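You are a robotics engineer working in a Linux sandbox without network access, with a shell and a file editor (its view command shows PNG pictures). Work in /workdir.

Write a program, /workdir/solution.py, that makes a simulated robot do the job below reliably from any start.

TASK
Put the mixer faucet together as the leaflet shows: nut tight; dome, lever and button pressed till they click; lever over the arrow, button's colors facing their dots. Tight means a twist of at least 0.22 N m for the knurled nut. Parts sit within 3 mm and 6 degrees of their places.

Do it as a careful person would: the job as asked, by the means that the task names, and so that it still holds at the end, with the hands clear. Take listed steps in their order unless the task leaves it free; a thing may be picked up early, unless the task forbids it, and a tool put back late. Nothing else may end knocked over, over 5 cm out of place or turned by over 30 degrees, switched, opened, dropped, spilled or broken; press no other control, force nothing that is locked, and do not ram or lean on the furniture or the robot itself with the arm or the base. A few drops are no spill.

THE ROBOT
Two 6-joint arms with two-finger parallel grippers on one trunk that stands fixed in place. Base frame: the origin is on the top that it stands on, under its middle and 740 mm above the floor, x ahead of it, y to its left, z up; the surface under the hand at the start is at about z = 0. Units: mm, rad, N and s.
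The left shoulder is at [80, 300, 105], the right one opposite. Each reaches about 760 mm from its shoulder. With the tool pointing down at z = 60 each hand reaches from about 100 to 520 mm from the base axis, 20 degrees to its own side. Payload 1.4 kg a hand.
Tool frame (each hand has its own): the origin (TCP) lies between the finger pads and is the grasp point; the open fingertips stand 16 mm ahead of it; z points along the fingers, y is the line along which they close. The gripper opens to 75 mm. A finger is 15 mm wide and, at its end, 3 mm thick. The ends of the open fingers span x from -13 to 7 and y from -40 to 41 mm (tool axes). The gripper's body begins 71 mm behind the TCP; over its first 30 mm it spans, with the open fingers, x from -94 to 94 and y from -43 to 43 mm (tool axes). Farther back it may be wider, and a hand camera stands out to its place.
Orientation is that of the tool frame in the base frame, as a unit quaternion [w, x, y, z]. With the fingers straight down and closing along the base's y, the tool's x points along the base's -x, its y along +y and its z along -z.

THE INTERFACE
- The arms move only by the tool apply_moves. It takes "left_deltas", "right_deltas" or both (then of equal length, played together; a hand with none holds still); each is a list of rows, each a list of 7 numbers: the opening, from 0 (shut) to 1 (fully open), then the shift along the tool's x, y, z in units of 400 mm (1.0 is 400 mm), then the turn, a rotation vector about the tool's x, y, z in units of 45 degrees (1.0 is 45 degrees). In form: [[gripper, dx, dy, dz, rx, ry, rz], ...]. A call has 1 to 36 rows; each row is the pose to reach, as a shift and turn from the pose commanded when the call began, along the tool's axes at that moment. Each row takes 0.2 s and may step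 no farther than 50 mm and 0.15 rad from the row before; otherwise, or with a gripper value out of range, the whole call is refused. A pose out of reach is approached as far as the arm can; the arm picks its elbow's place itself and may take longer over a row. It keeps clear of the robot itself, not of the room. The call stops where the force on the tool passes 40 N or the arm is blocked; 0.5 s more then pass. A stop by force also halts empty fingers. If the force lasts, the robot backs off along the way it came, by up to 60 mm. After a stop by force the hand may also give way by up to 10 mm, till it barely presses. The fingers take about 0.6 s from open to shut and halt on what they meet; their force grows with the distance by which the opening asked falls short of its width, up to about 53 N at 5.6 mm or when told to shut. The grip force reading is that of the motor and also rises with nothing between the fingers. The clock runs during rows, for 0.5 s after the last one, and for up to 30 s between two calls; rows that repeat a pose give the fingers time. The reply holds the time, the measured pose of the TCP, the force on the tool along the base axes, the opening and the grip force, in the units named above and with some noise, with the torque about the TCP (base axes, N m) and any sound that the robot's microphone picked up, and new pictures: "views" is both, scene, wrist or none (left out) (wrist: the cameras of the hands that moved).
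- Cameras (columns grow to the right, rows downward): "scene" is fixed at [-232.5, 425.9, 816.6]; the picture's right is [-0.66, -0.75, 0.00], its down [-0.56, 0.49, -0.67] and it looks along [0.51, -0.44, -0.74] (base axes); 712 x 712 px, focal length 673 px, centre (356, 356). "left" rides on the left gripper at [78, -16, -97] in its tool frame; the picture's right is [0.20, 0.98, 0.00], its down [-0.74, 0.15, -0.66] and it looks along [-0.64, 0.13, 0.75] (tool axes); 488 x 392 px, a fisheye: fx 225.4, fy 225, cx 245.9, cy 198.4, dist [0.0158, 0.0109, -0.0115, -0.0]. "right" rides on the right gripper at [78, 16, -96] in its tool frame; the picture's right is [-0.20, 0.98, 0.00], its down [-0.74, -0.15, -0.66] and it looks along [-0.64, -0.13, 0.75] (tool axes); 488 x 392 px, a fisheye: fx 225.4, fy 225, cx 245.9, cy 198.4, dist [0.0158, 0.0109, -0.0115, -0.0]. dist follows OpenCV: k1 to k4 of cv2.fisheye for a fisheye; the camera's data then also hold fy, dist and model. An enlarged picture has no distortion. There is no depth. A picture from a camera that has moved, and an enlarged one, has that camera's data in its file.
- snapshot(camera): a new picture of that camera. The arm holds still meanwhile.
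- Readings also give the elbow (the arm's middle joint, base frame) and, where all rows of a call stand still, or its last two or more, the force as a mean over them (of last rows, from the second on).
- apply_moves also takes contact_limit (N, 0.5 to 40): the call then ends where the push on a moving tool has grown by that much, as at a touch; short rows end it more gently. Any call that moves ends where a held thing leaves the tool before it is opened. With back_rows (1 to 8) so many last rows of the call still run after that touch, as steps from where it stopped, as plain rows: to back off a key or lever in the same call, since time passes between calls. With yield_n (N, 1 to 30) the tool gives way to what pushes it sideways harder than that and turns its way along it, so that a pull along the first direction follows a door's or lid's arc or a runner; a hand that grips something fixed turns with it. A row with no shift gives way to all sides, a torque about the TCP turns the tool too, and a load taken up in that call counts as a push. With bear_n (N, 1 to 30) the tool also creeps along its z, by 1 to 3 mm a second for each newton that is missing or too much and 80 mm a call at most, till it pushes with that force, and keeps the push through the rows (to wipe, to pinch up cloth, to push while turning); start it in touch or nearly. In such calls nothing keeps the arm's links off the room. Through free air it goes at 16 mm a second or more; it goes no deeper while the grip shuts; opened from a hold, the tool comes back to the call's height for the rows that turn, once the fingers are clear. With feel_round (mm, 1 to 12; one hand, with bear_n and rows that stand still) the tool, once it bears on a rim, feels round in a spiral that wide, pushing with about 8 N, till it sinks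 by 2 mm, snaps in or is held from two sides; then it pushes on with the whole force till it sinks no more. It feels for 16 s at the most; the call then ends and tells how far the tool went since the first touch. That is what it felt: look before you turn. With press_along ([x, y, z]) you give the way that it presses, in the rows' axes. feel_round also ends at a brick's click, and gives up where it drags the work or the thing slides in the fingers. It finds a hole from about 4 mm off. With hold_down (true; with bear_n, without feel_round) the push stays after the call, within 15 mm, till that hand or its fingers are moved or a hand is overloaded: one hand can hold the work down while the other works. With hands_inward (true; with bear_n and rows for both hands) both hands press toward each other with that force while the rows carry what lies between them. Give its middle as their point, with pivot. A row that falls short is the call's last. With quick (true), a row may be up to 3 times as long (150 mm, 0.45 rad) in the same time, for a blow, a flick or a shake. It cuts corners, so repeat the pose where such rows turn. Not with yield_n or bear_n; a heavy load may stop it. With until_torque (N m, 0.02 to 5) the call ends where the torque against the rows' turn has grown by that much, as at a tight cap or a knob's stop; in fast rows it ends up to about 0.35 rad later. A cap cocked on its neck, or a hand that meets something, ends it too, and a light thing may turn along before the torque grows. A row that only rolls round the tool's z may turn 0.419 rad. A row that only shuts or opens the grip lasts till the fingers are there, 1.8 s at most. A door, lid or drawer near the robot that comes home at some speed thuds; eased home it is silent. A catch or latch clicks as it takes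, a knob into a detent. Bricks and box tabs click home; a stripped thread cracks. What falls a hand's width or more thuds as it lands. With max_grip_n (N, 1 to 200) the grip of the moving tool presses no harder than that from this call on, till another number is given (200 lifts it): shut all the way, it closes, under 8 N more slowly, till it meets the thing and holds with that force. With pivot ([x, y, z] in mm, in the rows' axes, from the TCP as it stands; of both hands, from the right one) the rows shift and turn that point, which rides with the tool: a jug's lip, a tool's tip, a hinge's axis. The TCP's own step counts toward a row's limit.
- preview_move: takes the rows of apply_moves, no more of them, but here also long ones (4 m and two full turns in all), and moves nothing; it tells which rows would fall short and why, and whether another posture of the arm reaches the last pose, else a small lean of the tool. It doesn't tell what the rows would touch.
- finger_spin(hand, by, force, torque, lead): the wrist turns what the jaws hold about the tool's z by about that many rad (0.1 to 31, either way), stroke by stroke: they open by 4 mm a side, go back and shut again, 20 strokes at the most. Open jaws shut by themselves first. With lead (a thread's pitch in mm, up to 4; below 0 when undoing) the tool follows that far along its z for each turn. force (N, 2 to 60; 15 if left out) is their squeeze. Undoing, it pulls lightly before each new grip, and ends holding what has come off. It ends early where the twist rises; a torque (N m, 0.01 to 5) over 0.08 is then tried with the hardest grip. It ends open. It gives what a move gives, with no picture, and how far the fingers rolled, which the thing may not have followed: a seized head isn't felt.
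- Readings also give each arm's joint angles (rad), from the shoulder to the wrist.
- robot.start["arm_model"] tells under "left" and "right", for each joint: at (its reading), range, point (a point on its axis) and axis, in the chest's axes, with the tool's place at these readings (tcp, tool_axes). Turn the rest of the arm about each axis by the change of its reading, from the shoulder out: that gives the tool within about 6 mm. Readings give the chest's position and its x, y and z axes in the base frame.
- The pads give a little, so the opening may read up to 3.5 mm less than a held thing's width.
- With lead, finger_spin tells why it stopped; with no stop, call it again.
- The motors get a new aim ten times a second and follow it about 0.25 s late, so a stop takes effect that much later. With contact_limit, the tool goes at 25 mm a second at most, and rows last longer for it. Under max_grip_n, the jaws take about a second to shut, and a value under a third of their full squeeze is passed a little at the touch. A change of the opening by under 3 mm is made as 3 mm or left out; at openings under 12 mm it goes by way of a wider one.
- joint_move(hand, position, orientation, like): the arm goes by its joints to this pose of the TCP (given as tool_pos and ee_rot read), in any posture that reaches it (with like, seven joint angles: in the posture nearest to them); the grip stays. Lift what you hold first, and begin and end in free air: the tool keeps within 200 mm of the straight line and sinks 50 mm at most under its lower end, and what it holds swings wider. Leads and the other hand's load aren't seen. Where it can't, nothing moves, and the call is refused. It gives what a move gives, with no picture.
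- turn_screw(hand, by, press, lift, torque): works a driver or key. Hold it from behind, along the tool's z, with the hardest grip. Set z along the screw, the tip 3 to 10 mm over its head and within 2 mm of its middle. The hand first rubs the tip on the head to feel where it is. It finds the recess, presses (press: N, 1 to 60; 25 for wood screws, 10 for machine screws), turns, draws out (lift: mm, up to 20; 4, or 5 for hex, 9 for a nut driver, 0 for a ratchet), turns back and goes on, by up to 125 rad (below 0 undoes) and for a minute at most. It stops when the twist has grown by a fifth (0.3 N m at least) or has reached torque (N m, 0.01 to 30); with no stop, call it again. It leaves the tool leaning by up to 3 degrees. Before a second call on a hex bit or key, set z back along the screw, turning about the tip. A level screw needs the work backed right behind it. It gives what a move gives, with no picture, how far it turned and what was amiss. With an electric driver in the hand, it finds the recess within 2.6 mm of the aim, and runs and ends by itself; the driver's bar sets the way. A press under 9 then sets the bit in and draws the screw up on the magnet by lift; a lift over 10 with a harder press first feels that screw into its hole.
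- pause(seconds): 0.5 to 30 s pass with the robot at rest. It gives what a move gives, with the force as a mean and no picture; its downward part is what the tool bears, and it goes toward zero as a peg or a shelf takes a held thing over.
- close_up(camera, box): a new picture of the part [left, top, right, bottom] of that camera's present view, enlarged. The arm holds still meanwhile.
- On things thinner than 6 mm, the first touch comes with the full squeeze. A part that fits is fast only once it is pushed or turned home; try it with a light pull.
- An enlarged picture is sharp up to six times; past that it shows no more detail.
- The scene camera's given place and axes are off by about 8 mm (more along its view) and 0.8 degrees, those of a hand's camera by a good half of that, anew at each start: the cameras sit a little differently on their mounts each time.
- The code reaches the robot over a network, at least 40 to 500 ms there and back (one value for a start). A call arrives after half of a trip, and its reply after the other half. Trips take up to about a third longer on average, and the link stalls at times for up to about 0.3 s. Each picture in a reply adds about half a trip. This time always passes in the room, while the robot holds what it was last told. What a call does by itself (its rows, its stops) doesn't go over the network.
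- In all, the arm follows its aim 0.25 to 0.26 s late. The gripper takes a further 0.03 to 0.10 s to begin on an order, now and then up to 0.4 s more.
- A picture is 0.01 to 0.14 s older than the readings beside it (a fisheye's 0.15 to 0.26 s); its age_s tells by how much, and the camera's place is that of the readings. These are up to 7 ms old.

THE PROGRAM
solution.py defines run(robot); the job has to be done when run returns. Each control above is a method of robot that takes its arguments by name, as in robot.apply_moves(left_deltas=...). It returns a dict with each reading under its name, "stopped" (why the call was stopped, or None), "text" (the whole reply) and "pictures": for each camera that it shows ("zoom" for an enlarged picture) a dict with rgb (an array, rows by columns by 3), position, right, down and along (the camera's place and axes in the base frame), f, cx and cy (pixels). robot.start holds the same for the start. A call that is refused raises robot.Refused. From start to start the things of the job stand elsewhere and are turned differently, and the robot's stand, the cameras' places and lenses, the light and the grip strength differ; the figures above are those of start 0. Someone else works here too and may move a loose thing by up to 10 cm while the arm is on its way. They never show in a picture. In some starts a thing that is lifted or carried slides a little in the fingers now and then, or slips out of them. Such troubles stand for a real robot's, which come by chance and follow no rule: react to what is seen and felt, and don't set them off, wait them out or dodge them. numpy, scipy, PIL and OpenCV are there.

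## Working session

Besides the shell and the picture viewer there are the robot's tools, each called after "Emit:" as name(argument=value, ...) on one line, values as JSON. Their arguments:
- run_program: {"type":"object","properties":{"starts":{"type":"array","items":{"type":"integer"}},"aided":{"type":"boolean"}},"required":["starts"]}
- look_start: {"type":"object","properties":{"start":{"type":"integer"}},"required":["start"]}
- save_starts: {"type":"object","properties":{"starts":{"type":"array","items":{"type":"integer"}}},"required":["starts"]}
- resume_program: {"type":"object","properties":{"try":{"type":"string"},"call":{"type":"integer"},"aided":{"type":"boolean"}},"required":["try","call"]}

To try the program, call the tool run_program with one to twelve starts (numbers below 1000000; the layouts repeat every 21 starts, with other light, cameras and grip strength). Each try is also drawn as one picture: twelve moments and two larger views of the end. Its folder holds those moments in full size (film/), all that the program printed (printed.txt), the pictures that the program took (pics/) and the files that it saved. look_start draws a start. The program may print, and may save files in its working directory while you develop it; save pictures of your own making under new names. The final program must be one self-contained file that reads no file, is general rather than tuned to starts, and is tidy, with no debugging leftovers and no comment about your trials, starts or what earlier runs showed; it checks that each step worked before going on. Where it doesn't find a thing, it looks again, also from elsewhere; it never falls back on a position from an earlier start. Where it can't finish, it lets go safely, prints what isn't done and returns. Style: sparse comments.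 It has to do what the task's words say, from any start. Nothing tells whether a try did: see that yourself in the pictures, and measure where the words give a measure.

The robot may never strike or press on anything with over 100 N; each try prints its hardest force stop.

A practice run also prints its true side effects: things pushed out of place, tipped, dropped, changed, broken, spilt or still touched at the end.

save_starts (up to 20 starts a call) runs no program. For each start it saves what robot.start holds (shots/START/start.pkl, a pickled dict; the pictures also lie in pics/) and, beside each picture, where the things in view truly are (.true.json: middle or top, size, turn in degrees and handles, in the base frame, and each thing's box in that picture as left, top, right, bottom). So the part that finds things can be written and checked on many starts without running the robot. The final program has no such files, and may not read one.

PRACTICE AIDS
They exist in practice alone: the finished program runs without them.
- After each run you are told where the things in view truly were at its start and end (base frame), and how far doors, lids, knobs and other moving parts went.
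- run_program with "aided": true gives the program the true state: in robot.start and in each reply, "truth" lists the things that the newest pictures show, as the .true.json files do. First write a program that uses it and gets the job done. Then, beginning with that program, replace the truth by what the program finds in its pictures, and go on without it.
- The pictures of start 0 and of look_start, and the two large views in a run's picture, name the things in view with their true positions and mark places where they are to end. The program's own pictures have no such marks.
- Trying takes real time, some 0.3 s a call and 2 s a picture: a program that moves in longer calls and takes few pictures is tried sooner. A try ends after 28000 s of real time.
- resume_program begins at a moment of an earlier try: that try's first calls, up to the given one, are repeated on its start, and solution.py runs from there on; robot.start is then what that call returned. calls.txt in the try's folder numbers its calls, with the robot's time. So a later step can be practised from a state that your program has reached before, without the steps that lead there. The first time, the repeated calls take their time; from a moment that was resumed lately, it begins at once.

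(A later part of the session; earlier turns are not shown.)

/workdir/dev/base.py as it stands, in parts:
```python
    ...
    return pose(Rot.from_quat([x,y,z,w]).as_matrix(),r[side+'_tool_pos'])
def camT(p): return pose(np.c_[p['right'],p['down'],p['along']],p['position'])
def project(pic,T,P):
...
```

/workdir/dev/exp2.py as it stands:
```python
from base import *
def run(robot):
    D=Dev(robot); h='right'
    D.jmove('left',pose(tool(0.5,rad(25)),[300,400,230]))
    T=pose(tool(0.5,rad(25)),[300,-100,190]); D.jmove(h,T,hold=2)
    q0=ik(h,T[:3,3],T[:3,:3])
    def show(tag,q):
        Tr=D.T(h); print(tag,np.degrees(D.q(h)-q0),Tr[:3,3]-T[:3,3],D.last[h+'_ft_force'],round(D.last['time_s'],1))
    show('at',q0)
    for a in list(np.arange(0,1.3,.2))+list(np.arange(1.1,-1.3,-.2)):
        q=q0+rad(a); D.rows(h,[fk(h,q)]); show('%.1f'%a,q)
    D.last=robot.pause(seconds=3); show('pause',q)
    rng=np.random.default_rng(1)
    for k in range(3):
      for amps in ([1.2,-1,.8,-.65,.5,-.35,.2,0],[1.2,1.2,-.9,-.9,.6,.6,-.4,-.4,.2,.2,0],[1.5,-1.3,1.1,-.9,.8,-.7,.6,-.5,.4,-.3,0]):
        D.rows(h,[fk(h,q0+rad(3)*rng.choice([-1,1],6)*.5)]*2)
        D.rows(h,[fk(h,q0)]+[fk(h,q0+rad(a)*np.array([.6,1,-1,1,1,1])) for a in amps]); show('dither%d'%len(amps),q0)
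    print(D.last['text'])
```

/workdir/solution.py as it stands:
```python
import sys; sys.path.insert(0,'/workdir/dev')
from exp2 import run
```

```bash
mkdir -p /workdir/src; cd /workdir/src; cat > a_geometry.py <<'EOF'
"""Assembles the mixer faucet. Units: mm, rad, N. Poses are 4x4 matrices."""
import itertools

import cv2
import numpy as np
from scipy.optimize import least_squares
from scipy.spatial.transform import Rotation

rad = np.radians
norm = np.linalg.norm
UP = np.array([0.0, 0.0, 1.0])


class Trouble(Exception):
    """A step did not work."""


# ---------------------------------------------------------------- geometry

def pose(R, p):
    T = np.eye(4)
    T[:3, :3], T[:3, 3] = R, p
    return T


def shift(*p):
    return pose(np.eye(3), p)


def turn(*v):
    return pose(cv2.Rodrigues(np.array(v, float))[0], 0)


def twist(x):
    return shift(*x[3:6]) @ turn(*x[:3])


def inv(T):
    return pose(T[:3, :3].T, -T[:3, 3] @ T[:3, :3])


def at(T, P):
    return np.asarray(P) @ T[:3, :3].T + T[:3, 3]


def rotvec(T):
    return Rotation.from_matrix(T[:3, :3]).as_rotvec()


def unit(v):
    return np.asarray(v, float) / np.maximum(norm(v, axis=-1, keepdims=True), 1e-12)


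def wrap(a):
    return (a + np.pi) % (2 * np.pi) - np.pi


def heading(T):
    return np.arctan2(T[1, 0], T[0, 0])


def tilt(T):
    return np.arccos(np.clip(T[2, 2], -1, 1))


def about(point, T):
    return shift(*point) @ T @ shift(*-np.asarray(point))


def between(A, B, step=30.0, angle=0.1):
    """Poses along the straight way from A to B, without A."""
    D = inv(A) @ B
    v = rotvec(D)
    n = int(max(norm(D[:3, 3]) / step, norm(v) / angle)) + 1
    return [A @ twist(np.r_[v, D[:3, 3]] * k / n) for k in range(1, n + 1)]


def leaning(azimuth, lean):
    """Tool axes with level jaws, the fingers leaning from straight down toward the azimuth."""
    return turn(0, 0, azimuth) @ turn(0, np.pi - lean, 0)


def circle(r, z, centre=(0, 0), step=2.0):
    a = np.linspace(0, 2 * np.pi, max(20, int(2 * np.pi * r / step)), endpoint=False)
    return (np.c_[centre[0] + r * np.cos(a), centre[1] + r * np.sin(a), z + 0 * a],
            np.c_[-np.sin(a), np.cos(a), 0 * a])


def segment(a, b, step=2.0):
    a, b = np.array(a, float), np.array(b, float)
    n = max(1, int(norm(b - a) / step))
    return a + (b - a) * ((np.arange(n) + 0.5) / n)[:, None], np.tile(unit(b - a), (n, 1))


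def join(curves):
    curves = [(np.zeros((0, 3)), np.zeros((0, 3)))] + list(curves)
    return np.vstack([c[0] for c in curves]), np.vstack([c[1] for c in curves])


class Lathe:
    """A turned solid. The outline runs up the outside and down the inside; rims index its sharp corners."""

    def __init__(self, outline, rims=(), frame=np.eye(4), step=2.0):
        self.outline, self.frame, self.step = np.array(outline, float), frame, step
        self.rims = [circle(*self.outline[i], step=step) for i in rims]
        self.low = self.outline[:, 1].min() - 10
        width, height = ((self.outline.max(0) - [0, self.low] + 10) * 5).astype(int)
        solid = np.zeros((height, width), np.uint8)
        cv2.fillPoly(solid, [np.round((self.outline - [0, self.low]) * 5).astype(np.int32)], 1)
        inner = np.maximum(cv2.distanceTransform(solid, cv2.DIST_L2, 5) - 1, 0)
        self.field = (cv2.distanceTransform(1 - solid, cv2.DIST_L2, 5) - inner) / 5

    def distance(self, P):
        Q = at(inv(self.frame), P)
        r, z = np.hypot(Q[..., 0], Q[..., 1]) * 5, (Q[..., 2] - self.low) * 5
        i, j = np.clip(z, 0, self.field.shape[0] - 1), np.minimum(r, self.field.shape[1] - 1)
        return self.field[(i + 0.5).astype(int), (j + 0.5).astype(int)] + np.hypot(z - i, r - j) / 5

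    def edges(self, eye):
        e = at(inv(self.frame), eye)
        curves = list(self.rims)
        for (r0, z0), (r1, z1) in zip(self.outline, self.outline[1:]):
            if z1 - z0 < 0.5:
                continue
            c = (r0 + (e[2] - z0) * (r1 - r0) / (z1 - z0)) / max(np.hypot(e[0], e[1]), 1e-6)
            if abs(c) < 1:
                for a in np.arctan2(e[1], e[0]) + np.arccos(c) * np.array([1, -1]):
                    u = np.array([np.cos(a), np.sin(a)])
                    curves.append(segment([*(r0 * u), z0], [*(r1 * u), z1], self.step))
        P, t = join(curves)
        return at(self.frame, P), t @ self.frame[:3, :3].T


class Box:
    def __init__(self, low, high, frame=np.eye(4), step=2.0):
        self.middle, self.half = np.add(high, low) / 2, np.subtract(high, low) / 2
        self.frame = frame
        corners = [np.where([i & 1, i & 2, i & 4], high, low) for i in range(8)]
        P, t = join(segment(corners[i], corners[i | b], step) for i in range(8) for b in (1, 2, 4) if not i & b)
        self.lines = at(frame, P), t @ frame[:3, :3].T

    def distance(self, P):
        d = abs(at(inv(self.frame), P) - self.middle) - self.half
        return norm(np.maximum(d, 0), axis=-1) + np.minimum(d.max(-1), 0)

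    def edges(self, eye):
        return self.lines


class Lines:
    """Edges with no solid behind them."""

    def __init__(self, *curves):
        self.lines = join(curves)

    def distance(self, P):
        return np.full(P.shape[:-1], 1e3)

    def edges(self, eye):
        return self.lines


def distance(shape, P):
    return np.min([piece.distance(P) for piece in shape], axis=0)


def hidden(shape, P, eye):
    rays = P[:, None] + unit(eye - P)[:, None] * np.cumsum(np.linspace(0.5, 4, 45))[:, None]
    return distance(shape, rays).min(1) < -0.25


def visible_edges(shape, eye):
    P, t = join(piece.edges(eye) for piece in shape)
    seen = ~hidden(shape, P, eye)
    return P[seen], t[seen]


EOF
cat > c_vision.py <<'EOF'
# ---------------------------------------------------------------- pictures

def camera_pose(picture):
    axes = np.c_[picture["right"], picture["down"], picture["along"]]
    return pose(Rotation.from_matrix(axes).as_matrix(), picture["position"])


class View:
    """An undistorted picture with its camera's pose. Fitted poses are in the camera's frame."""

    def __init__(self, picture, camera):
        self.rgb, self.f, self.camera = picture["rgb"], picture["f"], camera
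        self.centre = np.array([picture["cx"], picture["cy"]]) - 0.5
        gain = 110 / max(self.rgb.mean(), 30)
        self.smooth = cv2.GaussianBlur(10 * np.sqrt(self.rgb.astype(np.float32) * np.float32(gain) + 8), (0, 0), 1.0)
        self.free = np.ones(self.rgb.shape[:2], np.float32)

    def pixel(self, C):
        return C[..., :2] / np.maximum(C[..., 2:], 1e-3) * self.f + self.centre

    def ray(self, uv):
        return np.r_[(np.asarray(uv) - self.centre) / self.f, 1]

    def on_plane(self, uv, z):
        way = self.camera[:3, :3] @ self.ray(uv)
        return self.camera[:3, 3] + way * (z - self.camera[2, 3]) / min(way[2], -1e-3)

    def sample(self, image, uv, border=cv2.BORDER_REPLICATE):
        grid = np.clip(uv, -9, 9999).astype(np.float32).reshape(len(uv), -1, 2)
        values = cv2.remap(image, grid, None, cv2.INTER_LINEAR, borderMode=border)
        return values.reshape(uv.shape[:-1] + image.shape[2:])

    def shows(self, uv):
        return self.sample(self.free, uv, cv2.BORDER_CONSTANT) > 0.99

    def find_edges(self, T, P, t, reach):
        """Searches across each model edge: its points, normals, offsets (px) and weights."""
        C = at(T, P)
        uv = self.pixel(C)
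        way = unit(self.pixel(C + 0.01 * t @ T[:3, :3].T) - uv)
        normal = np.c_[-way[:, 1], way[:, 0]]
        k = np.arange(-int(reach) - 2, int(reach) + 3)
        spots = uv[:, None] + normal[:, None] * k[:, None]
        profile = sum(self.sample(self.smooth, spots + s * way[:, None]) for s in (-2, 0, 2)) / 3
        g = norm(profile[:, 2:] - profile[:, :-2], axis=-1) / 2
        a, b, c, k = g[:, :-2], g[:, 1:-1], g[:, 2:], k[2:-2]
        peak = (b >= a) & (b > c) & (b > 1.0)
        best = (peak * np.sqrt(b) * np.exp(-(k / reach) ** 2)).argmax(1)
        pick = np.arange(len(P)), best
        offset = k[best] + 0.5 * (a - c)[pick] / np.minimum((a - 2 * b + c)[pick], -1e-6)
        weight = peak[pick] * self.shows(uv) * np.minimum(b[pick] / 4, 1)
        return C, normal, np.where(weight > 0, offset, 0), weight

    def fit(self, shape, T, reaches=(12, 8, 6, 4, 3, 2, 2), turns=(0.1, 0.1, 0.1), shifts=(10, 10, 10), blind=None):
        """Fits a shape's edges; turns and shifts bound each step along the shape's axes. Gives pose and score."""
        stiffness = np.diag(1 / np.r_[turns, shifts] ** 2)
        for i, reach in enumerate(reaches):
            if i % 3 == 0:
                P, t = visible_edges(shape, inv(T)[:3, 3])
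                seen = self.shows(self.pixel(at(T, P))) if len(P) else np.zeros(0, bool)
                if blind is not None and len(P):
                    seen &= ~blind(at(T, P))
                if seen.sum() < max(12, 0.3 * len(P)):
                    return T, 0.0
                P, t = P[seen], t[seen]
                middle = P.mean(0)
            C, normal, offset, weight = self.find_edges(T, P, t, reach)
            g = (np.c_[normal, -(normal * C[:, :2]).sum(1) / C[:, 2]] * self.f / C[:, 2:]) @ T[:3, :3]
            J, x = np.c_[np.cross(P - middle, g), g], np.zeros(6)
            for scale in reach / np.array([1, 2, 3]):
                w = weight / (1 + ((offset - J @ x) / scale) ** 2) ** 2
                x = np.linalg.solve((J.T * w) @ J + stiffness, (J.T * w) @ offset)
            T = T @ about(middle, twist(x))
        return T, float(np.mean(weight * np.exp(-0.5 * ((offset - J @ x) / 1.2) ** 2)))

    def solve(self, T, P, uv, firmness=0.0):
        """The pose, near T, that puts the points P on the pixels uv; also their misses."""
        x, middle = np.zeros(6), P.mean(0)
        prior = firmness * np.diag(1 / np.repeat([0.07, 15], 3) ** 2) + 1e-9 * np.eye(6)
        for scale in (30, 10, 4, 2, 1, 0.7, 0.5, 0.5):
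            C = at(T, P)
            miss = uv - self.pixel(C)
            rows = []
            for axis in np.eye(2):
                g = (np.c_[np.tile(axis, (len(P), 1)), -(C[:, :2] @ axis) / C[:, 2]] * self.f / C[:, 2:]) @ T[:3, :3]
                rows.append(np.c_[np.cross(P - middle, g), g])
            J = np.vstack(rows)
            w = np.tile(1 / (1 + (norm(miss, axis=1) / scale) ** 2), 2) if len(P) > 8 else np.ones(len(J))
            step = np.linalg.solve((J.T * w) @ J + prior, (J.T * w) @ miss.T.ravel() - prior @ x)
            x, T = x + step, T @ about(middle, twist(step))
        return T, uv - self.pixel(at(T, P))


def spot_block(view):
    """The block's pose from its two dots and its arrow, or None."""
    hue, sat, val = cv2.split(cv2.cvtColor(cv2.GaussianBlur(view.rgb, (0, 0), 0.8), cv2.COLOR_RGB2HSV))
    hues = ((hue < 8) | (hue > 168), (hue > 100) & (hue < 132), (hue > 16) & (hue < 36))
    islands = [[], [], []]
    for colour, found in zip(hues, islands):
        for level in (120, 170):
            _, _, stats, middles = cv2.connectedComponentsWithStats(np.uint8(colour & (sat > level) & (val > 40)))
            for stat, uv in zip(stats[1:], middles[1:]):
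                if stat[4] < 12:
                    continue
                p = view.on_plane(uv, SLAB)
                area = stat[4] * norm(np.cross(view.on_plane(uv + [1, 0], SLAB) - p, view.on_plane(uv + [0, 1], SLAB) - p))
                if 100 < area < 600 and stat[4] > 0.3 * stat[2] * stat[3] and norm(p) < 800:
                    found.append((uv, p))
    best, least = None, 0.25
    for marks in itertools.product(*islands):
        red, blue, arrow = (complex(*p[:2]) for _, p in marks)
        scale = (red - blue) / complex(*(MARKS[0] - MARKS[1])[:2])
        miss = abs(arrow - (red + blue) / 2 - scale * (MARKS[2, 0] - MARKS[0, 0])) / 60 + abs(abs(scale) - 1) / 2
        if miss < least:
            origin = (red + blue) / 2 - scale * MARKS[0, 0]
            best, least = (shift(origin.real, origin.imag, 0) @ turn(0, 0, np.angle(scale)), marks), miss
    if best is None:
        return None
    return view.solve(inv(view.camera) @ best[0], MARKS, np.array([uv for uv, _ in best[1]]), 1.0)[0]


class Granite:
    """A map of the block's speckled top, made from this run's pictures; it gives the block's pose exactly."""
    SCALE = 2.5
    GRID = np.stack(np.meshgrid(np.arange(-80, 80, 1 / SCALE), np.arange(-100, 100, 1 / SCALE), [SLAB],
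                                indexing="ij"), -1)[:, :, 0]

    def __init__(self, views, poses):
        self.map, self.known = self.flatten(views[0], poses[0])
        pairs = [self.pairs(v, T, 24) for v, T in zip(views, poses)]
        usable = [(v, T, p) for v, T, p in zip(views, poses, pairs) if len(p[0]) > 25]
        if len(usable) < 4:
            raise Trouble("the block is not seen well enough")
        dots = np.array([self.dot(views[0], poses[0], mark) for mark in MARKS[:2]])

        def warp(P, h):
            Q = np.c_[P[:, :2], np.ones(len(P))] @ (np.eye(3) + np.r_[h, 0].reshape(3, 3) * [[1, 1, 50]] / [[1], [1], [50]]).T
            return np.c_[Q[:, :2] / Q[:, 2:], P[:, 2]]

        def misses(h):
            return np.concatenate([v.solve(T, warp(P, h), uv)[1].ravel() for v, T, (P, uv) in usable]
                                  + [3 * (warp(dots, h) - MARKS[:2]).ravel()])

        h = least_squares(misses, np.zeros(8), loss="soft_l1", f_scale=0.3, max_nfev=8).x
        flats = [self.flatten(v, v.solve(T, warp(P, h), uv)[0]) for v, T, (P, uv) in usable]
        self.known = np.sum([ok for _, ok in flats], 0) > 0
        self.map = np.ma.median(np.ma.array([f for f, _ in flats], mask=[~ok for _, ok in flats]), 0).filled(0).astype(np.float32)

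    def dot(self, view, T, mark):
        colour = view.sample(view.rgb, view.pixel(at(T, self.GRID))).astype(float)
        away = norm(self.GRID - mark, axis=-1)
        tint = colour[..., 0] - colour[..., 2]
        inner, outer = np.median(tint[away < 5]), np.median(tint[(away > 11) & (away < 14)])
        return self.GRID[((tint - outer) / (inner - outer) > 0.5) & (away < 12)].mean(0)

    def flatten(self, view, T):
        uv = view.pixel(at(T, self.GRID))
        way = unit(inv(T)[:3, 3] - self.GRID)
        along = np.clip(-(self.GRID * way)[..., :2].sum(-1) / np.maximum((way[..., :2] ** 2).sum(-1), 1e-6), 0, 95 / way[..., 2])
        clear = norm((self.GRID + along[..., None] * way)[..., :2], axis=-1) > 24
        ok = clear & view.shows(uv) & (abs(self.GRID[..., :2]) < [63, 83]).all(-1)
        flat = view.sample(view.rgb.astype(np.float32).mean(-1), uv)
        mean = cv2.GaussianBlur(flat, (0, 0), 8)
        return (flat - mean) / (mean + 10), ok

    def pairs(self, view, T, reach, half=13):
        """Map points and the pixels at which the view shows them."""
        flat, ok = self.flatten(view, T)
        usable = cv2.erode(np.uint8(ok & self.known), np.ones((2 * half + 1,) * 2, np.uint8))
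        edge, points, moved = half + reach, [], []
        for i, j in itertools.product(*(range(edge, n - edge, 18) for n in flat.shape)):
            if not usable[i, j]:
                continue
            c = cv2.matchTemplate(flat[i - edge:i + edge + 1, j - edge:j + edge + 1],
                                  self.map[i - half:i + half + 1, j - half:j + half + 1], cv2.TM_CCOEFF_NORMED)
            a, b = np.unravel_index(c.argmax(), c.shape)
            if c[a, b] > 0.65 and 0 < min(a, b) and max(a, b) < 2 * reach:
                fine = [0.5 * (u - w) / min(u - 2 * v + w, -1e-6) for u, v, w in (c[a - 1:a + 2, b], c[a, b - 1:b + 2])]
                points.append(self.GRID[i, j])
                moved.append(self.GRID[i, j] + np.r_[np.add([a, b], fine) - reach, 0] / self.SCALE)
        return np.reshape(points, (-1, 3)), view.pixel(at(T, np.reshape(moved, (-1, 3))))

    def track(self, view, T):
        for reach in (28, 6):
            P, uv = self.pairs(view, T, reach)
            if len(P) < 20:
                return None
            T, miss = view.solve(T, P, uv)
        good = P[norm(miss, axis=1) < 0.7]
        return T if len(good) >= 20 and np.linalg.eigvalsh(np.cov(good[:, :2].T))[0] > 40 else None


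EOF
cat > b_shapes.py <<'EOF'
# ---------------------------------------------------------------- the things

SLAB = 33.0
MARKS = np.array([[-20, 55, SLAB], [-20, -55, SLAB], [-45, 0, SLAB]])
ARROW = np.array([[-37, 12.9, SLAB], [-37, -12.9, SLAB], [-61, 0, SLAB]])
BODY = Lathe([(21.15, SLAB), (21.15, 108), (20, 119.5), (18.6, 121), (17.5, 118), (17.5, 85), (0, 85), (0, SLAB)], [0, 3])
BLOCK = [Box([-65, -85, 0], [65, 85, SLAB], step=8), BODY,
         Lines(*(circle(8.9, SLAB, mark, 1.5) for mark in MARKS[:2]), *(segment(ARROW[i - 1], ARROW[i], 1.5) for i in range(3)))]
SLAB_CORNERS = np.array([[x, y, SLAB] for x in (-65, 65) for y in (-85, 85)])


EOF
cat > d_arm.py <<'EOF'
# ---------------------------------------------------------------- the arms

LOW = np.array([-2.583, -1.536, 0.035, -1.536, 0.035, -2.059])
HIGH = np.array([3.019, 2.059, 3.054, 1.536, 3.107, 2.059])
WRIST_TO_TCP = np.array([44, 0, 166.3])


def links(side, q):
    """Shoulder, elbow and wrist points and the tool's pose; side is 1 for the left arm, -1 for the right."""
    shoulder = shift(60, 300 * side, 105) @ turn(0, 0, -side * q[0]) @ shift(20, 0, 0)
    elbow = shoulder @ turn(0, q[1], 0) @ shift(0, 0, 264)
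    wrist = elbow @ turn(0, q[2] - np.pi / 2, 0) @ shift(245, 0, 60)
    hand = wrist @ turn(0, q[3] - np.pi / 2, 0) @ shift(0, 0, -74) @ turn(side * (q[4] - np.pi / 2), 0, 0)
    tool = hand @ turn(0, 0, side * q[5]) @ np.diag([-1, 1, -1, 1]) @ shift(*WRIST_TO_TCP)
    return [T[:3, 3] for T in (shoulder, elbow, wrist)], tool


def joints(side, T):
    """Joint angles for a tool pose, or None where the arm is too short."""
    x, y, z = at(T, -WRIST_TO_TCP) - [60, 300 * side, 105]
    azimuth = np.arctan2(y, x)
    out = np.array([np.cos(azimuth), np.sin(azimuth), 0])
    fingers = T[:3, 2]
    pitch = np.arctan2(fingers @ out, -fingers[2])
    yaw = np.arcsin(np.clip(fingers[1] * out[0] - fingers[0] * out[1], -1, 1))
    r, z = np.hypot(x, y) - 20 - 74 * np.sin(pitch), z + 74 * np.cos(pitch)
    c = (264 ** 2 + r * r + z * z - 245 ** 2 - 60 ** 2) / (2 * 264 * np.hypot(r, z))
    if abs(c) > 0.995:
        return None
    upper = np.pi / 2 - np.arctan2(z, r) - np.arccos(c)
    fore = np.pi / 2 - np.arctan2(z - 264 * np.cos(upper), r - 264 * np.sin(upper)) + np.arctan2(60, 245)
    back = -out * np.cos(pitch) - UP * np.sin(pitch)
    roll = np.arctan2(-T[:3, 1] @ back, T[:3, 0] @ back)
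    return np.array([-azimuth * side, upper, fore - upper, np.pi - pitch - fore, np.pi / 2 + side * yaw, -side * roll])


def room(q):
    """How far the joints are from their stops."""
    return -1.0 if q is None else min((q - LOW).min(), (HIGH - q).min())


class Arm:
    """One arm. Poses are true ones: the readings with the joint offsets found by calibration."""

    def __init__(self, robot, name):
        self.robot, self.name, self.side = robot, name, 1 if name == "left" else -1
        self.lens = {k: v for k, v in robot.start["pictures"][name].items() if k != "rgb"}
        self.offsets = np.zeros(6)
        self.read(robot.start)
        self.aim = self.motors.copy()
        self.given_mount = inv(links(self.side, self.motors)[1]) @ camera_pose(self.lens)
        self.mount = self.given_mount
        self.opening = self.width
        self.base = np.array([60.0, 300 * self.side, 0])

    def read(self, reply):
        self.reply = reply
        w, x, y, z = reply[self.name + "_ee_rot"]
        angles = np.delete(reply[self.name + "_joint angles"], 2)
        tool = links(self.side, angles)[1]
        q = joints(self.side, pose(tool[:3, :3], reply[self.name + "_tool_pos"]))
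        self.motors = q if q is not None and abs(q - angles).max() < 0.02 else angles
        self.width = reply[self.name + "_grip_width"]
        self.force = np.array(reply[self.name + "_ft_force"])

    def tool_at(self, motors):
        return links(self.side, motors + self.offsets)[1]

    @property
    def tool(self):
        return self.tool_at(self.motors)

    def motors_for(self, T):
        q = joints(self.side, T)
        return None if q is None else q - self.offsets

    def room(self, T):
        return room(self.motors_for(T))

    def azimuth(self, point):
        return np.arctan2(point[1] - self.base[1], point[0] - self.base[0])

    def play(self, aims, free=True, **options):
        """Runs through joint aims. Gives why the robot stopped, or None."""
        for i in range(0, len(aims), 36):
            start = inv(links(self.side, self.aim)[1])
            steps = [start @ links(self.side, q)[1] for q in aims[i:i + 36]]
            rows = [[min(self.opening / 75, 1.0), *(D[:3, 3] / 400), *(rotvec(D) / (np.pi / 4))] for D in steps]
            self.read(self.robot.apply_moves(**{self.name + "_deltas": np.array(rows).tolist()}, **options))
            self.aim = np.array(aims[i:i + 36][-1])
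            if self.reply["stopped"]:
                self.aim = self.motors.copy()
                return self.reply["stopped"]
        if free:
            self.aim = np.clip(self.aim, self.motors - 0.02, self.motors + 0.02)
        return None

    def swing(self, a, b):
        """Joint aims from a to b, in steps that a row may take."""
        for n in itertools.count(int(abs(b - a).max() / 0.12) + 1):
            aims = [a + (b - a) * k / n for k in range(n + 1)]
            tools = [links(self.side, q)[1] for q in aims]
            steps = [inv(A) @ B for A, B in zip(tools, tools[1:])]
            if all(norm(D[:3, 3]) < 40 and norm(rotvec(D)) < 0.13 for D in steps):
                return aims[1:]

    def fisheye(self, C):
        r = np.maximum(np.hypot(C[..., 0], C[..., 1]), 1e-9)
        a = np.arctan2(r, C[..., 2])
        a = a * np.polyval([*self.lens["dist"][::-1], 1], a * a)
        return C[..., :2] * (a / r)[..., None] * [self.lens["f"], self.lens["fy"]] + [self.lens["cx"], self.lens["cy"]]

    def look(self, points, margin=6):
        """An enlarged picture that holds these points."""
        uv = self.fisheye(at(inv(self.tool @ self.mount), points))
        low = np.clip(uv.min(0) - margin, [30, 0], [420, 300])
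        high = np.clip(uv.max(0) + margin, low + 30, [458, 340])
        picture = self.robot.close_up(camera=self.name, box=[int(v) for v in (*low, *high)])["pictures"]["zoom"]
        motors = joints(self.side, camera_pose(picture) @ inv(self.given_mount))
        self.motors = self.motors if motors is None else motors
        view = View(picture, self.tool @ self.mount)
        view.motors = self.motors
        return view


def calibrate(sightings, block):
    """Fits joint offsets, camera mounts and the block's place to (arm, view, block in that view)."""
    arms = sorted({arm for arm, _, _ in sightings}, key=lambda arm: arm.name)
    spread = np.tile(np.r_[[0.015, 0.015, 0.015, 0.03, 0.03, 0.06], [0.006] * 3, [5] * 3], len(arms))

    def misses(x):
        out = [0.5 * x[3:] / spread]
        for k, arm in enumerate(arms):
            own = x[3 + 12 * k:15 + 12 * k]
            arm.offsets, arm.mount = own[:6], arm.given_mount @ twist(own[6:])
        for arm, view, T in sightings:
            D = inv(arm.tool_at(view.motors) @ arm.mount) @ placed(x) @ inv(T)
            out.append(np.r_[D[:3, 3], 250 * rotvec(D)])
        return np.concatenate(out)

    def placed(x):
        return block @ shift(x[0], x[1], 0) @ turn(0, 0, x[2])

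    x = least_squares(misses, np.zeros(3 + len(spread)), x_scale=np.r_[5, 5, 0.02, spread], loss="soft_l1").x
    misses(x)
    return placed(x)


EOF
cat > ../dev/build.py <<'EOF'
import glob
open('/workdir/dev/sol.py','w').write(''.join(open(f).read() for f in sorted(glob.glob('/workdir/src/[a-z]_*.py'))).rstrip()+'\n')
EOF
cat > ../dev/exp3.py <<'EOF'
from sol import *
import pickle, time
np.set_printoptions(precision=2,suppress=True,linewidth=170)
def level(T): return shift(T[0,3],T[1,3],0)@turn(0,0,heading(T))
def go(arm,T): 
    q=arm.motors_for(T); s=arm.play(arm.swing(arm.aim,q)+[q,q])
    if s: print('STOP',s)
def calib(robot,arms,B):
    S=[]
    for arm in arms: go(arm,shift(300,400*arm.side,230)@leaning(0.5*arm.side,rad(25)))
    for arm in arms:
        home=arm.tool; rng=np.random.default_rng(0); az=arm.azimuth(B[:3,3]); C=[]
        for k in range(3000):
            T=shift(*(B[:3,3]+[rng.uniform(-150,50),arm.side*rng.uniform(-80,200),rng.uniform(160,260)]))@leaning(az+rng.uniform(-1.9,1.9),rng.uniform(-.6,.7))@turn(rng.uniform(-.4,.4),0,0)
            if arm.room(T)<0.08: continue
            cam=T@arm.mount; uv=arm.fisheye(at(inv(cam)@B,MARKS)); e=cam[:3,3]-B[:3,3]
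            if (uv>[90,35]).all() and (uv<[400,150]).all() and e[2]>0.6*norm(e) and e[0]<-20 and cam[2,3]>170: C.append(arm.motors_for(T))
        C=np.array(C); ch=[int(np.argmin(norm(C-C.mean(0),axis=1)))]
        while len(ch)<8: ch.append(int(np.argmax(np.min([norm((C-C[i])*[2,2,2,2,1.5,1],axis=1) for i in ch],0))))
        ch=ch[:1]+sorted(ch[1:],key=lambda i:C[i][5])
        for i in ch:
            go(arm,arm.tool_at(C[i])); v=arm.look(at(B,SLAB_CORNERS),20); T=spot_block(v)
            if T is None: print('no marks'); continue
            T,s=v.fit(BLOCK,T); print(arm.name,len(C),round(s,2),(v.camera@T)[:3,3]); S.append((arm,v,T))
        go(arm,home)
    t=time.time(); G=Granite([s[1] for s in S],[s[2] for s in S]); S=[(a,v,G.track(v,T)) for a,v,T in S]; S=[s for s in S if s[2] is not None]
    B=calibrate(S,B); print(len(S),time.time()-t,B[:3,3],np.degrees(heading(B)))
    for a in arms: print(np.degrees(a.offsets),a.mount[:3,3])
    for a,v,T in S:
        D=inv(B)@a.tool_at(v.motors)@a.mount@T; print('   ',D[:3,3],np.degrees(rotvec(D)))
    return B,G,S
def pack(v): return dict(rgb=v.rgb,f=v.f,cx=v.centre[0]+.5,cy=v.centre[1]+.5,camera=v.camera,motors=getattr(v,'motors',None))
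def run(robot):
    arms=[Arm(robot,'left'),Arm(robot,'right')]; p=robot.start['pictures']['scene']; v=View(p,camera_pose(p)); T=spot_block(v)
    B=level(v.camera@T); print(B)
    B,G,S=calib(robot,arms,B); out=[]
    def scene(P,r,name):
        uv=v.pixel(at(inv(v.camera),P)); k=max(v.f*r/norm(P-v.camera[:3,3]),30)
        if uv.min()<k or uv.max()>712-k: return
        z=robot.close_up(camera='scene',box=[int(x) for x in (*(uv-k),*(uv+k))])['pictures']['zoom']; w=View(z,camera_pose(z)); out.append((name,'scene',pack(w))); return w
    w=scene(B[:3,3]+[0,0,50],125,'block'); T=G.track(w,spot_block(w)); SC=B@inv(T); print(SC-w.camera); v.camera=SC
    for t in robot.start['truth']:
        if t['name'] in('parts tray','leaflet','faucet block'): continue
        P=np.array(t['centre']); arm=arms[0 if P[1]>B[1,3] else 1]; r=max(t['size'])*.55+8
        scene(P,r,t['name']); rng=np.random.default_rng(1); C=[]
        for k in range(4000):
            T=shift(*(P*[1,1,0]+[rng.uniform(-120,120),rng.uniform(-120,120),rng.uniform(70,170)]))@leaning(rng.uniform(-3.14,3.14),rng.uniform(-.5,.7))
            if arm.room(T)<0.08 or T[0,3]>420 or norm(T[:2,3]-arm.base[:2])<190: continue
            cam=T@arm.mount; uv=arm.fisheye(at(inv(cam),P)); e=cam[:3,3]-P
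            low=140 if arm.side>0 or norm(T[:2,3]-B[:2,3])<140 or norm(cam[:2,3]-B[:2,3])<100 else 105
            if min(T[2,3],cam[2,3]-15)<low or norm(cam[:2,3]-arm.base[:2])<130: continue
            if (uv>[130,50]).all() and (uv<[360,130]).all() and norm(e)<260: C.append((T,unit(e)))
        ch=[0]
        while len(ch)<5: ch.append(int(np.argmax([min(norm(c[1]-C[i][1]) for i in ch) for c in C])))
        for i in ch:
            go(arm,C[i][0]); out.append((t['name'],arm.name,pack(arm.look(P+r*np.r_[np.eye(3),-np.eye(3)]))))
        go(arm,shift(300,400*arm.side,230)@leaning(0.5*arm.side,rad(25)))
    L,R=arms
    go(R,shift(260,-170,170)@leaning(0.3,rad(20)))
    for o in (75,40,0):
        R.opening=o; R.play([R.aim]*5); w=R.look(at(R.tool,[[0,-50,20],[0,50,20],[-30,0,-60]])); d=pack(w); d['width']=R.width; d['tool']=R.tool; out.append(('finger','right',d))
    R.opening=75
    for psi,th in ((.3,20),(1.7,-10),(-1.0,20)):
        go(R,shift(260,-130,160)@leaning(psi,rad(th))); scene(at(R.tool,[0,0,-60]),130,'hand'); out[-1][2]['tool']=R.tool
    pickle.dump(dict(out=out,B=B,SC=SC,truth=robot.start['truth'],mounts=[a.mount for a in arms],S=[(a.name,pack(v),T) for a,v,T in S]),open('log.pkl','wb'))
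EOF
cd ../dev; python3 build.py; sed -i 's/exp2/exp3/' ../solution.py; python3 -c "
from exp3 import *
for s in range(20):
    p=pickle.load(open(f'../shots/{s}/start.pkl','rb'))['pictures']['scene']; v=View(p,camera_pose(p)); T=spot_block(v)
    print(s,None if T is None else ((v.camera@T)[:3,3],np.degrees(heading(v.camera@T)).round()),end=' ')
q=np.array([.3,.5,1.2,1.0,1.2,.7]); print(joints(1,links(1,q)[1]),joints(-1,links(-1,q)[1]))
"
```

```text
0 (array([329.73, -25.18,  -0.04]), np.float64(0.0)) 1 (array([ 329.84, -114.49,   -2.69]), np.float64(-0.0)) 2 (array([ 315.17, -132.61,   -0.2 ]), np.float64(1.0)) 3 (array([ 295.72, -107.03,   -0.2 ]), np.float64(-0.0)) 4 (array([327.63,  93.5 ,   1.52]), np.float64(1.0)) 5 (array([287.71, -18.41,  -0.36]), np.float64(-0.0)) 6 (array([297.17, -94.49,  -0.07]), np.float64(0.0)) 7 (array([297.5 , -89.61,  -0.7 ]), np.float64(1.0)) 8 None 9 (array([ 326.83, -136.9 ,    2.01]), np.float64(-0.0)) 10 (array([ 297.6 , -109.61,   -0.02]), np.float64(0.0)) 11 None 12 (array([ 310.27, -117.92,    1.66]), np.float64(-0.0)) 13 (array([312.63, -86.24,  -0.91]), np.float64(-0.0)) 14 None 15 None 16 (array([253.02, -58.26,   0.37]), np.float64(-0.0)) 17 (array([ 320.05, -110.1 ,    2.59]), np.float64(0.0)) 18 (array([ 307.37, -108.22,   -1.54]), np.float64(0.0)) 19 None [0.3 0.5 1.2 1.  1.2 0.7] [0.3 0.5 1.2 1.  1.2 0.7]
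```

Emit:
run_program(starts=[4,9], aided=true)

```text
start 4: the program ran to its end; ended at 321 s after 157 calls; force stops 0; side effects: none; picture: runs/006_start4/film.png
truly, at the start (base frame, mm): foot ring middle [177.0, 396.0, 6.0], turned 97.0 degrees; glide ring middle [294.0, 435.0, 15.0], turned -92.0 degrees; glide ring middle [292.0, 347.0, 15.0], turned -92.0 degrees; swivel spout middle [376.0, 360.0, 57.0], turned 178.0 degrees; valve cartridge middle [333.0, -116.0, 42.0], turned -146.0 degrees; knurled nut middle [363.0, -198.0, 18.0], turned -87.0 degrees; dome cover middle [368.0, -286.0, 13.0], turned -87.0 degrees; faucet lever middle [235.0, -137.0, 12.0], turned -125.0 degrees; hot and cold button middle [111.0, -180.0, 7.0], turned 58.0 degrees; parts tray middle [334.0, 346.0, 37.0], turned -92.0 degrees; parts tray middle [321.0, -201.0, 11.0], turned -87.0 degrees; leaflet middle [542.0, 150.0, 133.0], turned -90.0 degrees; faucet block middle [315.0, 87.0, 61.0], turned -90.0 degrees
truly, at the end (base frame, mm): foot ring middle [177.0, 396.0, 6.0], turned 97.0 degrees; glide ring middle [294.0, 435.0, 15.0], turned -92.0 degrees; glide ring middle [292.0, 347.0, 15.0], turned -92.0 degrees; swivel spout middle [376.0, 360.0, 57.0], turned 178.0 degrees; valve cartridge middle [333.0, -116.0, 42.0], turned -146.0 degrees; knurled nut middle [363.0, -198.0, 18.0], turned -87.0 degrees; dome cover middle [368.0, -286.0, 13.0], turned -87.0 degrees; faucet lever middle [235.0, -137.0, 12.0], turned -125.0 degrees; hot and cold button middle [111.0, -180.0, 7.0], turned 58.0 degrees; parts tray middle [321.0, -201.0, 11.0], turned -87.0 degrees; parts tray middle [334.0, 346.0, 37.0], turned -92.0 degrees; faucet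 block middle [315.0, 87.0, 61.0], turned -90.0 degrees; leaflet middle [542.0, 150.0, 133.0], turned -90.0 degrees
[[  1.    -0.02   0.   327.63]
 [  0.02   1.     0.    93.5 ]
 [  0.     0.     1.     0.  ]
 [  0.     0.     0.     1.  ]]
left 218 0.77 [307.89  68.95   6.58]
left 218 0.73 [328.42  89.28   0.95]
left 218 0.77 [310.91  67.85   2.05]
no marks
left 218 0.81 [309.68  87.92   1.66]
left 218 0.77 [295.44  66.4    0.42]
left 218 0.77 [317.38  67.89  12.83]
left 218 0.81 [304.29  71.82  -0.01]
right 206 0.75 [324.65  79.46   3.08]
right 206 0.78 [322.64  80.15   8.29]
right 206 0.78 [327.43  80.28   9.64]
right 206 0.79 [322.73  75.17   0.83]
right 206 0.79 [324.63  82.49  -2.05]
right 206 0.81 [327.98  81.72  13.01]
right 206 0.78 [330.19  70.85  -4.91]
right 206 0.78 [330.68  76.46   7.2 ]
15 5.666018486022949 [314.47  95.64   0.  ] 1.5454317746562702
[-1.78  0.47  0.67  1.83  2.02  4.12] [ 72.48 -15.44 -95.94]
[ 0.34  0.37  0.22 -1.44 -2.56 -1.43] [ 81.96  15.28 -95.18]
    [-0.18 -3.61  0.58] [-0.46  0.16 -0.28]
    [-1.28  2.64 -2.96] [ 0.57  0.19 -0.06]
    [-2.89 -6.4   0.3 ] [-0.84  0.91 -0.23]
    [-0.42  0.4  -1.64] [ 0.43 -0.22  0.22]
    [-1.32 -2.09  1.29] [-0.29  0.32 -0.08]
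    [-2.21  3.49 -3.71] [0.56 0.26 0.  ]
    [-0.16  0.32 -0.49] [-0.02  0.15 -0.11]
    [-1.27  1.24 -0.42] [0.15 0.16 0.09]
    [ 0.93 -0.17  1.55] [-0.09 -0.1   0.18]
    [-0.59  0.79  1.92] [ 0.04 -0.15  0.03]
    [-1.46  0.55 -0.52] [ 0.21  0.26 -0.05]
    [ 0.44 -0.63 -1.97] [-0.02  0.05 -0.37]
    [1.02 0.67 2.19] [0.05 0.02 0.03]
    [-0.29 -0.19 -1.54] [-0.05  0.24 -0.15]
    [0.13 0.05 0.31] [-0.13  0.04  0.21]
[[  0.02   0.    -0.02  10.36]
 [  0.01  -0.01   0.02 -11.91]
 [ -0.01   0.    -0.    -5.32]
 [  0.     0.     0.     0.  ]]
STOP stopped in row 13 (right hand): the arm was blocked; the commanded pose is now the measured one

start 9: the program ran to its end; ended at 330 s after 158 calls; force stops 0; side effects: none; picture: runs/006_start9/film.png
truly, at the start (base frame, mm): foot ring middle [225.0, 356.0, 6.0], turned 55.0 degrees; glide ring middle [278.0, 260.0, 15.0], turned -90.0 degrees; glide ring middle [278.0, 172.0, 15.0], turned -90.0 degrees; swivel spout middle [364.0, 84.0, 31.0], turned 1.0 degrees; valve cartridge middle [337.0, -322.0, 42.0], turned -162.0 degrees; knurled nut middle [362.0, -398.0, 18.0], turned -90.0 degrees; dome cover middle [362.0, -486.0, 13.0], turned -90.0 degrees; faucet lever middle [278.0, -451.0, 19.0], turned 0.0 degrees; hot and cold button middle [198.0, -374.0, 7.0], turned -87.0 degrees; parts tray middle [320.0, 172.0, 37.0], turned -90.0 degrees; parts tray middle [320.0, -398.0, 11.0], turned -90.0 degrees; faucet block middle [315.0, -113.0, 61.0], turned -90.0 degrees
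truly, at the end (base frame, mm): foot ring middle [225.0, 356.0, 6.0], turned 55.0 degrees; glide ring middle [278.0, 260.0, 15.0], turned -90.0 degrees; glide ring middle [278.0, 172.0, 15.0], turned -90.0 degrees; swivel spout middle [364.0, 84.0, 31.0], turned 1.0 degrees; valve cartridge middle [337.0, -322.0, 42.0], turned -162.0 degrees; knurled nut middle [362.0, -398.0, 18.0], turned -90.0 degrees; dome cover middle [362.0, -486.0, 13.0], turned -90.0 degrees; faucet lever middle [278.0, -451.0, 19.0], turned 0.0 degrees; hot and cold button middle [198.0, -374.0, 7.0], turned -87.0 degrees; faucet block middle [315.0, -113.0, 61.0], turned -90.0 degrees; parts tray middle [320.0, 172.0, 37.0], turned -90.0 degrees; parts tray middle [320.0, -398.0, 11.0], turned -90.0 degrees; leaflet middle [550.0, -207.0, 133.0], turned -85.0 degrees
[[   1.      0.      0.    326.83]
 [  -0.      1.      0.   -136.9 ]
 [   0.      0.      1.      0.  ]
 [   0.      0.      0.      1.  ]]
left 183 0.76 [ 318.03 -125.14   14.22]
left 183 0.69 [ 311.19 -146.96   20.03]
left 183 0.75 [ 310.36 -139.4    13.88]
left 183 0.76 [ 321.72 -120.47   13.28]
left 183 0.78 [ 321.41 -118.98    8.8 ]
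left 183 0.8 [ 312.02 -122.12   12.63]
left 183 0.75 [ 304.17 -123.25    9.92]
left 183 0.76 [ 305.72 -128.28   16.13]
right 172 0.79 [ 318.18 -119.78   -3.88]
right 172 0.8 [ 314.73 -128.08   -8.79]
right 172 0.82 [ 321.82 -123.52    0.59]
right 172 0.82 [ 311.43 -106.71   -5.42]
right 172 0.75 [ 318.36 -116.75   -6.38]
right 172 0.78 [ 327.97 -120.82    1.48]
right 172 0.83 [ 324.69 -125.41    0.24]
right 172 0.79 [ 334.22 -127.59    4.7 ]
16 5.735152959823608 [ 320.16 -108.      0.  ] 1.3541380450636051
[-1.56  0.35  0.42  1.97  0.54  2.28] [ 77.24 -19.57 -91.75]
[ 0.54 -0.23  0.61 -2.26 -1.87 -2.29] [ 84.15  16.21 -99.53]
    [-1.8  -0.96 -0.78] [ 0.01  0.09 -0.2 ]
    [-2.83 -1.19 -0.38] [-0.05  0.21 -0.35]
    [ 1.53 -0.79  5.39] [-0.1  -0.08 -0.08]
    [ 1.29  1.24 -0.3 ] [ 0.03 -0.06  0.47]
    [0.81 0.17 0.18] [-0.1   0.1   0.18]
    [-1.3  -0.12 -0.46] [-0.14  0.14  0.04]
    [ 0.58 -0.99  2.83] [ 0.14 -0.21 -0.26]
    [ 0.59 -0.58 -0.5 ] [0.01 0.11 0.17]
    [-1.13  1.29 -0.33] [0.15 0.09 0.21]
    [-0.59  0.86 -0.79] [-0.06  0.11  0.23]
    [0.47 2.06 1.01] [0.18 0.04 0.18]
    [-1.2  -1.11 -2.3 ] [-0.1   0.21 -0.13]
    [-1.15  0.13 -1.75] [-0.12  0.17 -0.02]
    [0.81 0.38 0.81] [ 0.04 -0.1  -0.1 ]
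    [-0.12 -1.35  0.55] [-0.02  0.04 -0.15]
    [0.96 0.76 1.41] [ 0.11 -0.11  0.01]
[[  0.02  -0.01   0.01 -12.19]
 [ -0.01  -0.01   0.02   1.42]
 [ -0.01   0.    -0.    -5.71]
 [  0.     0.     0.     0.  ]]
```

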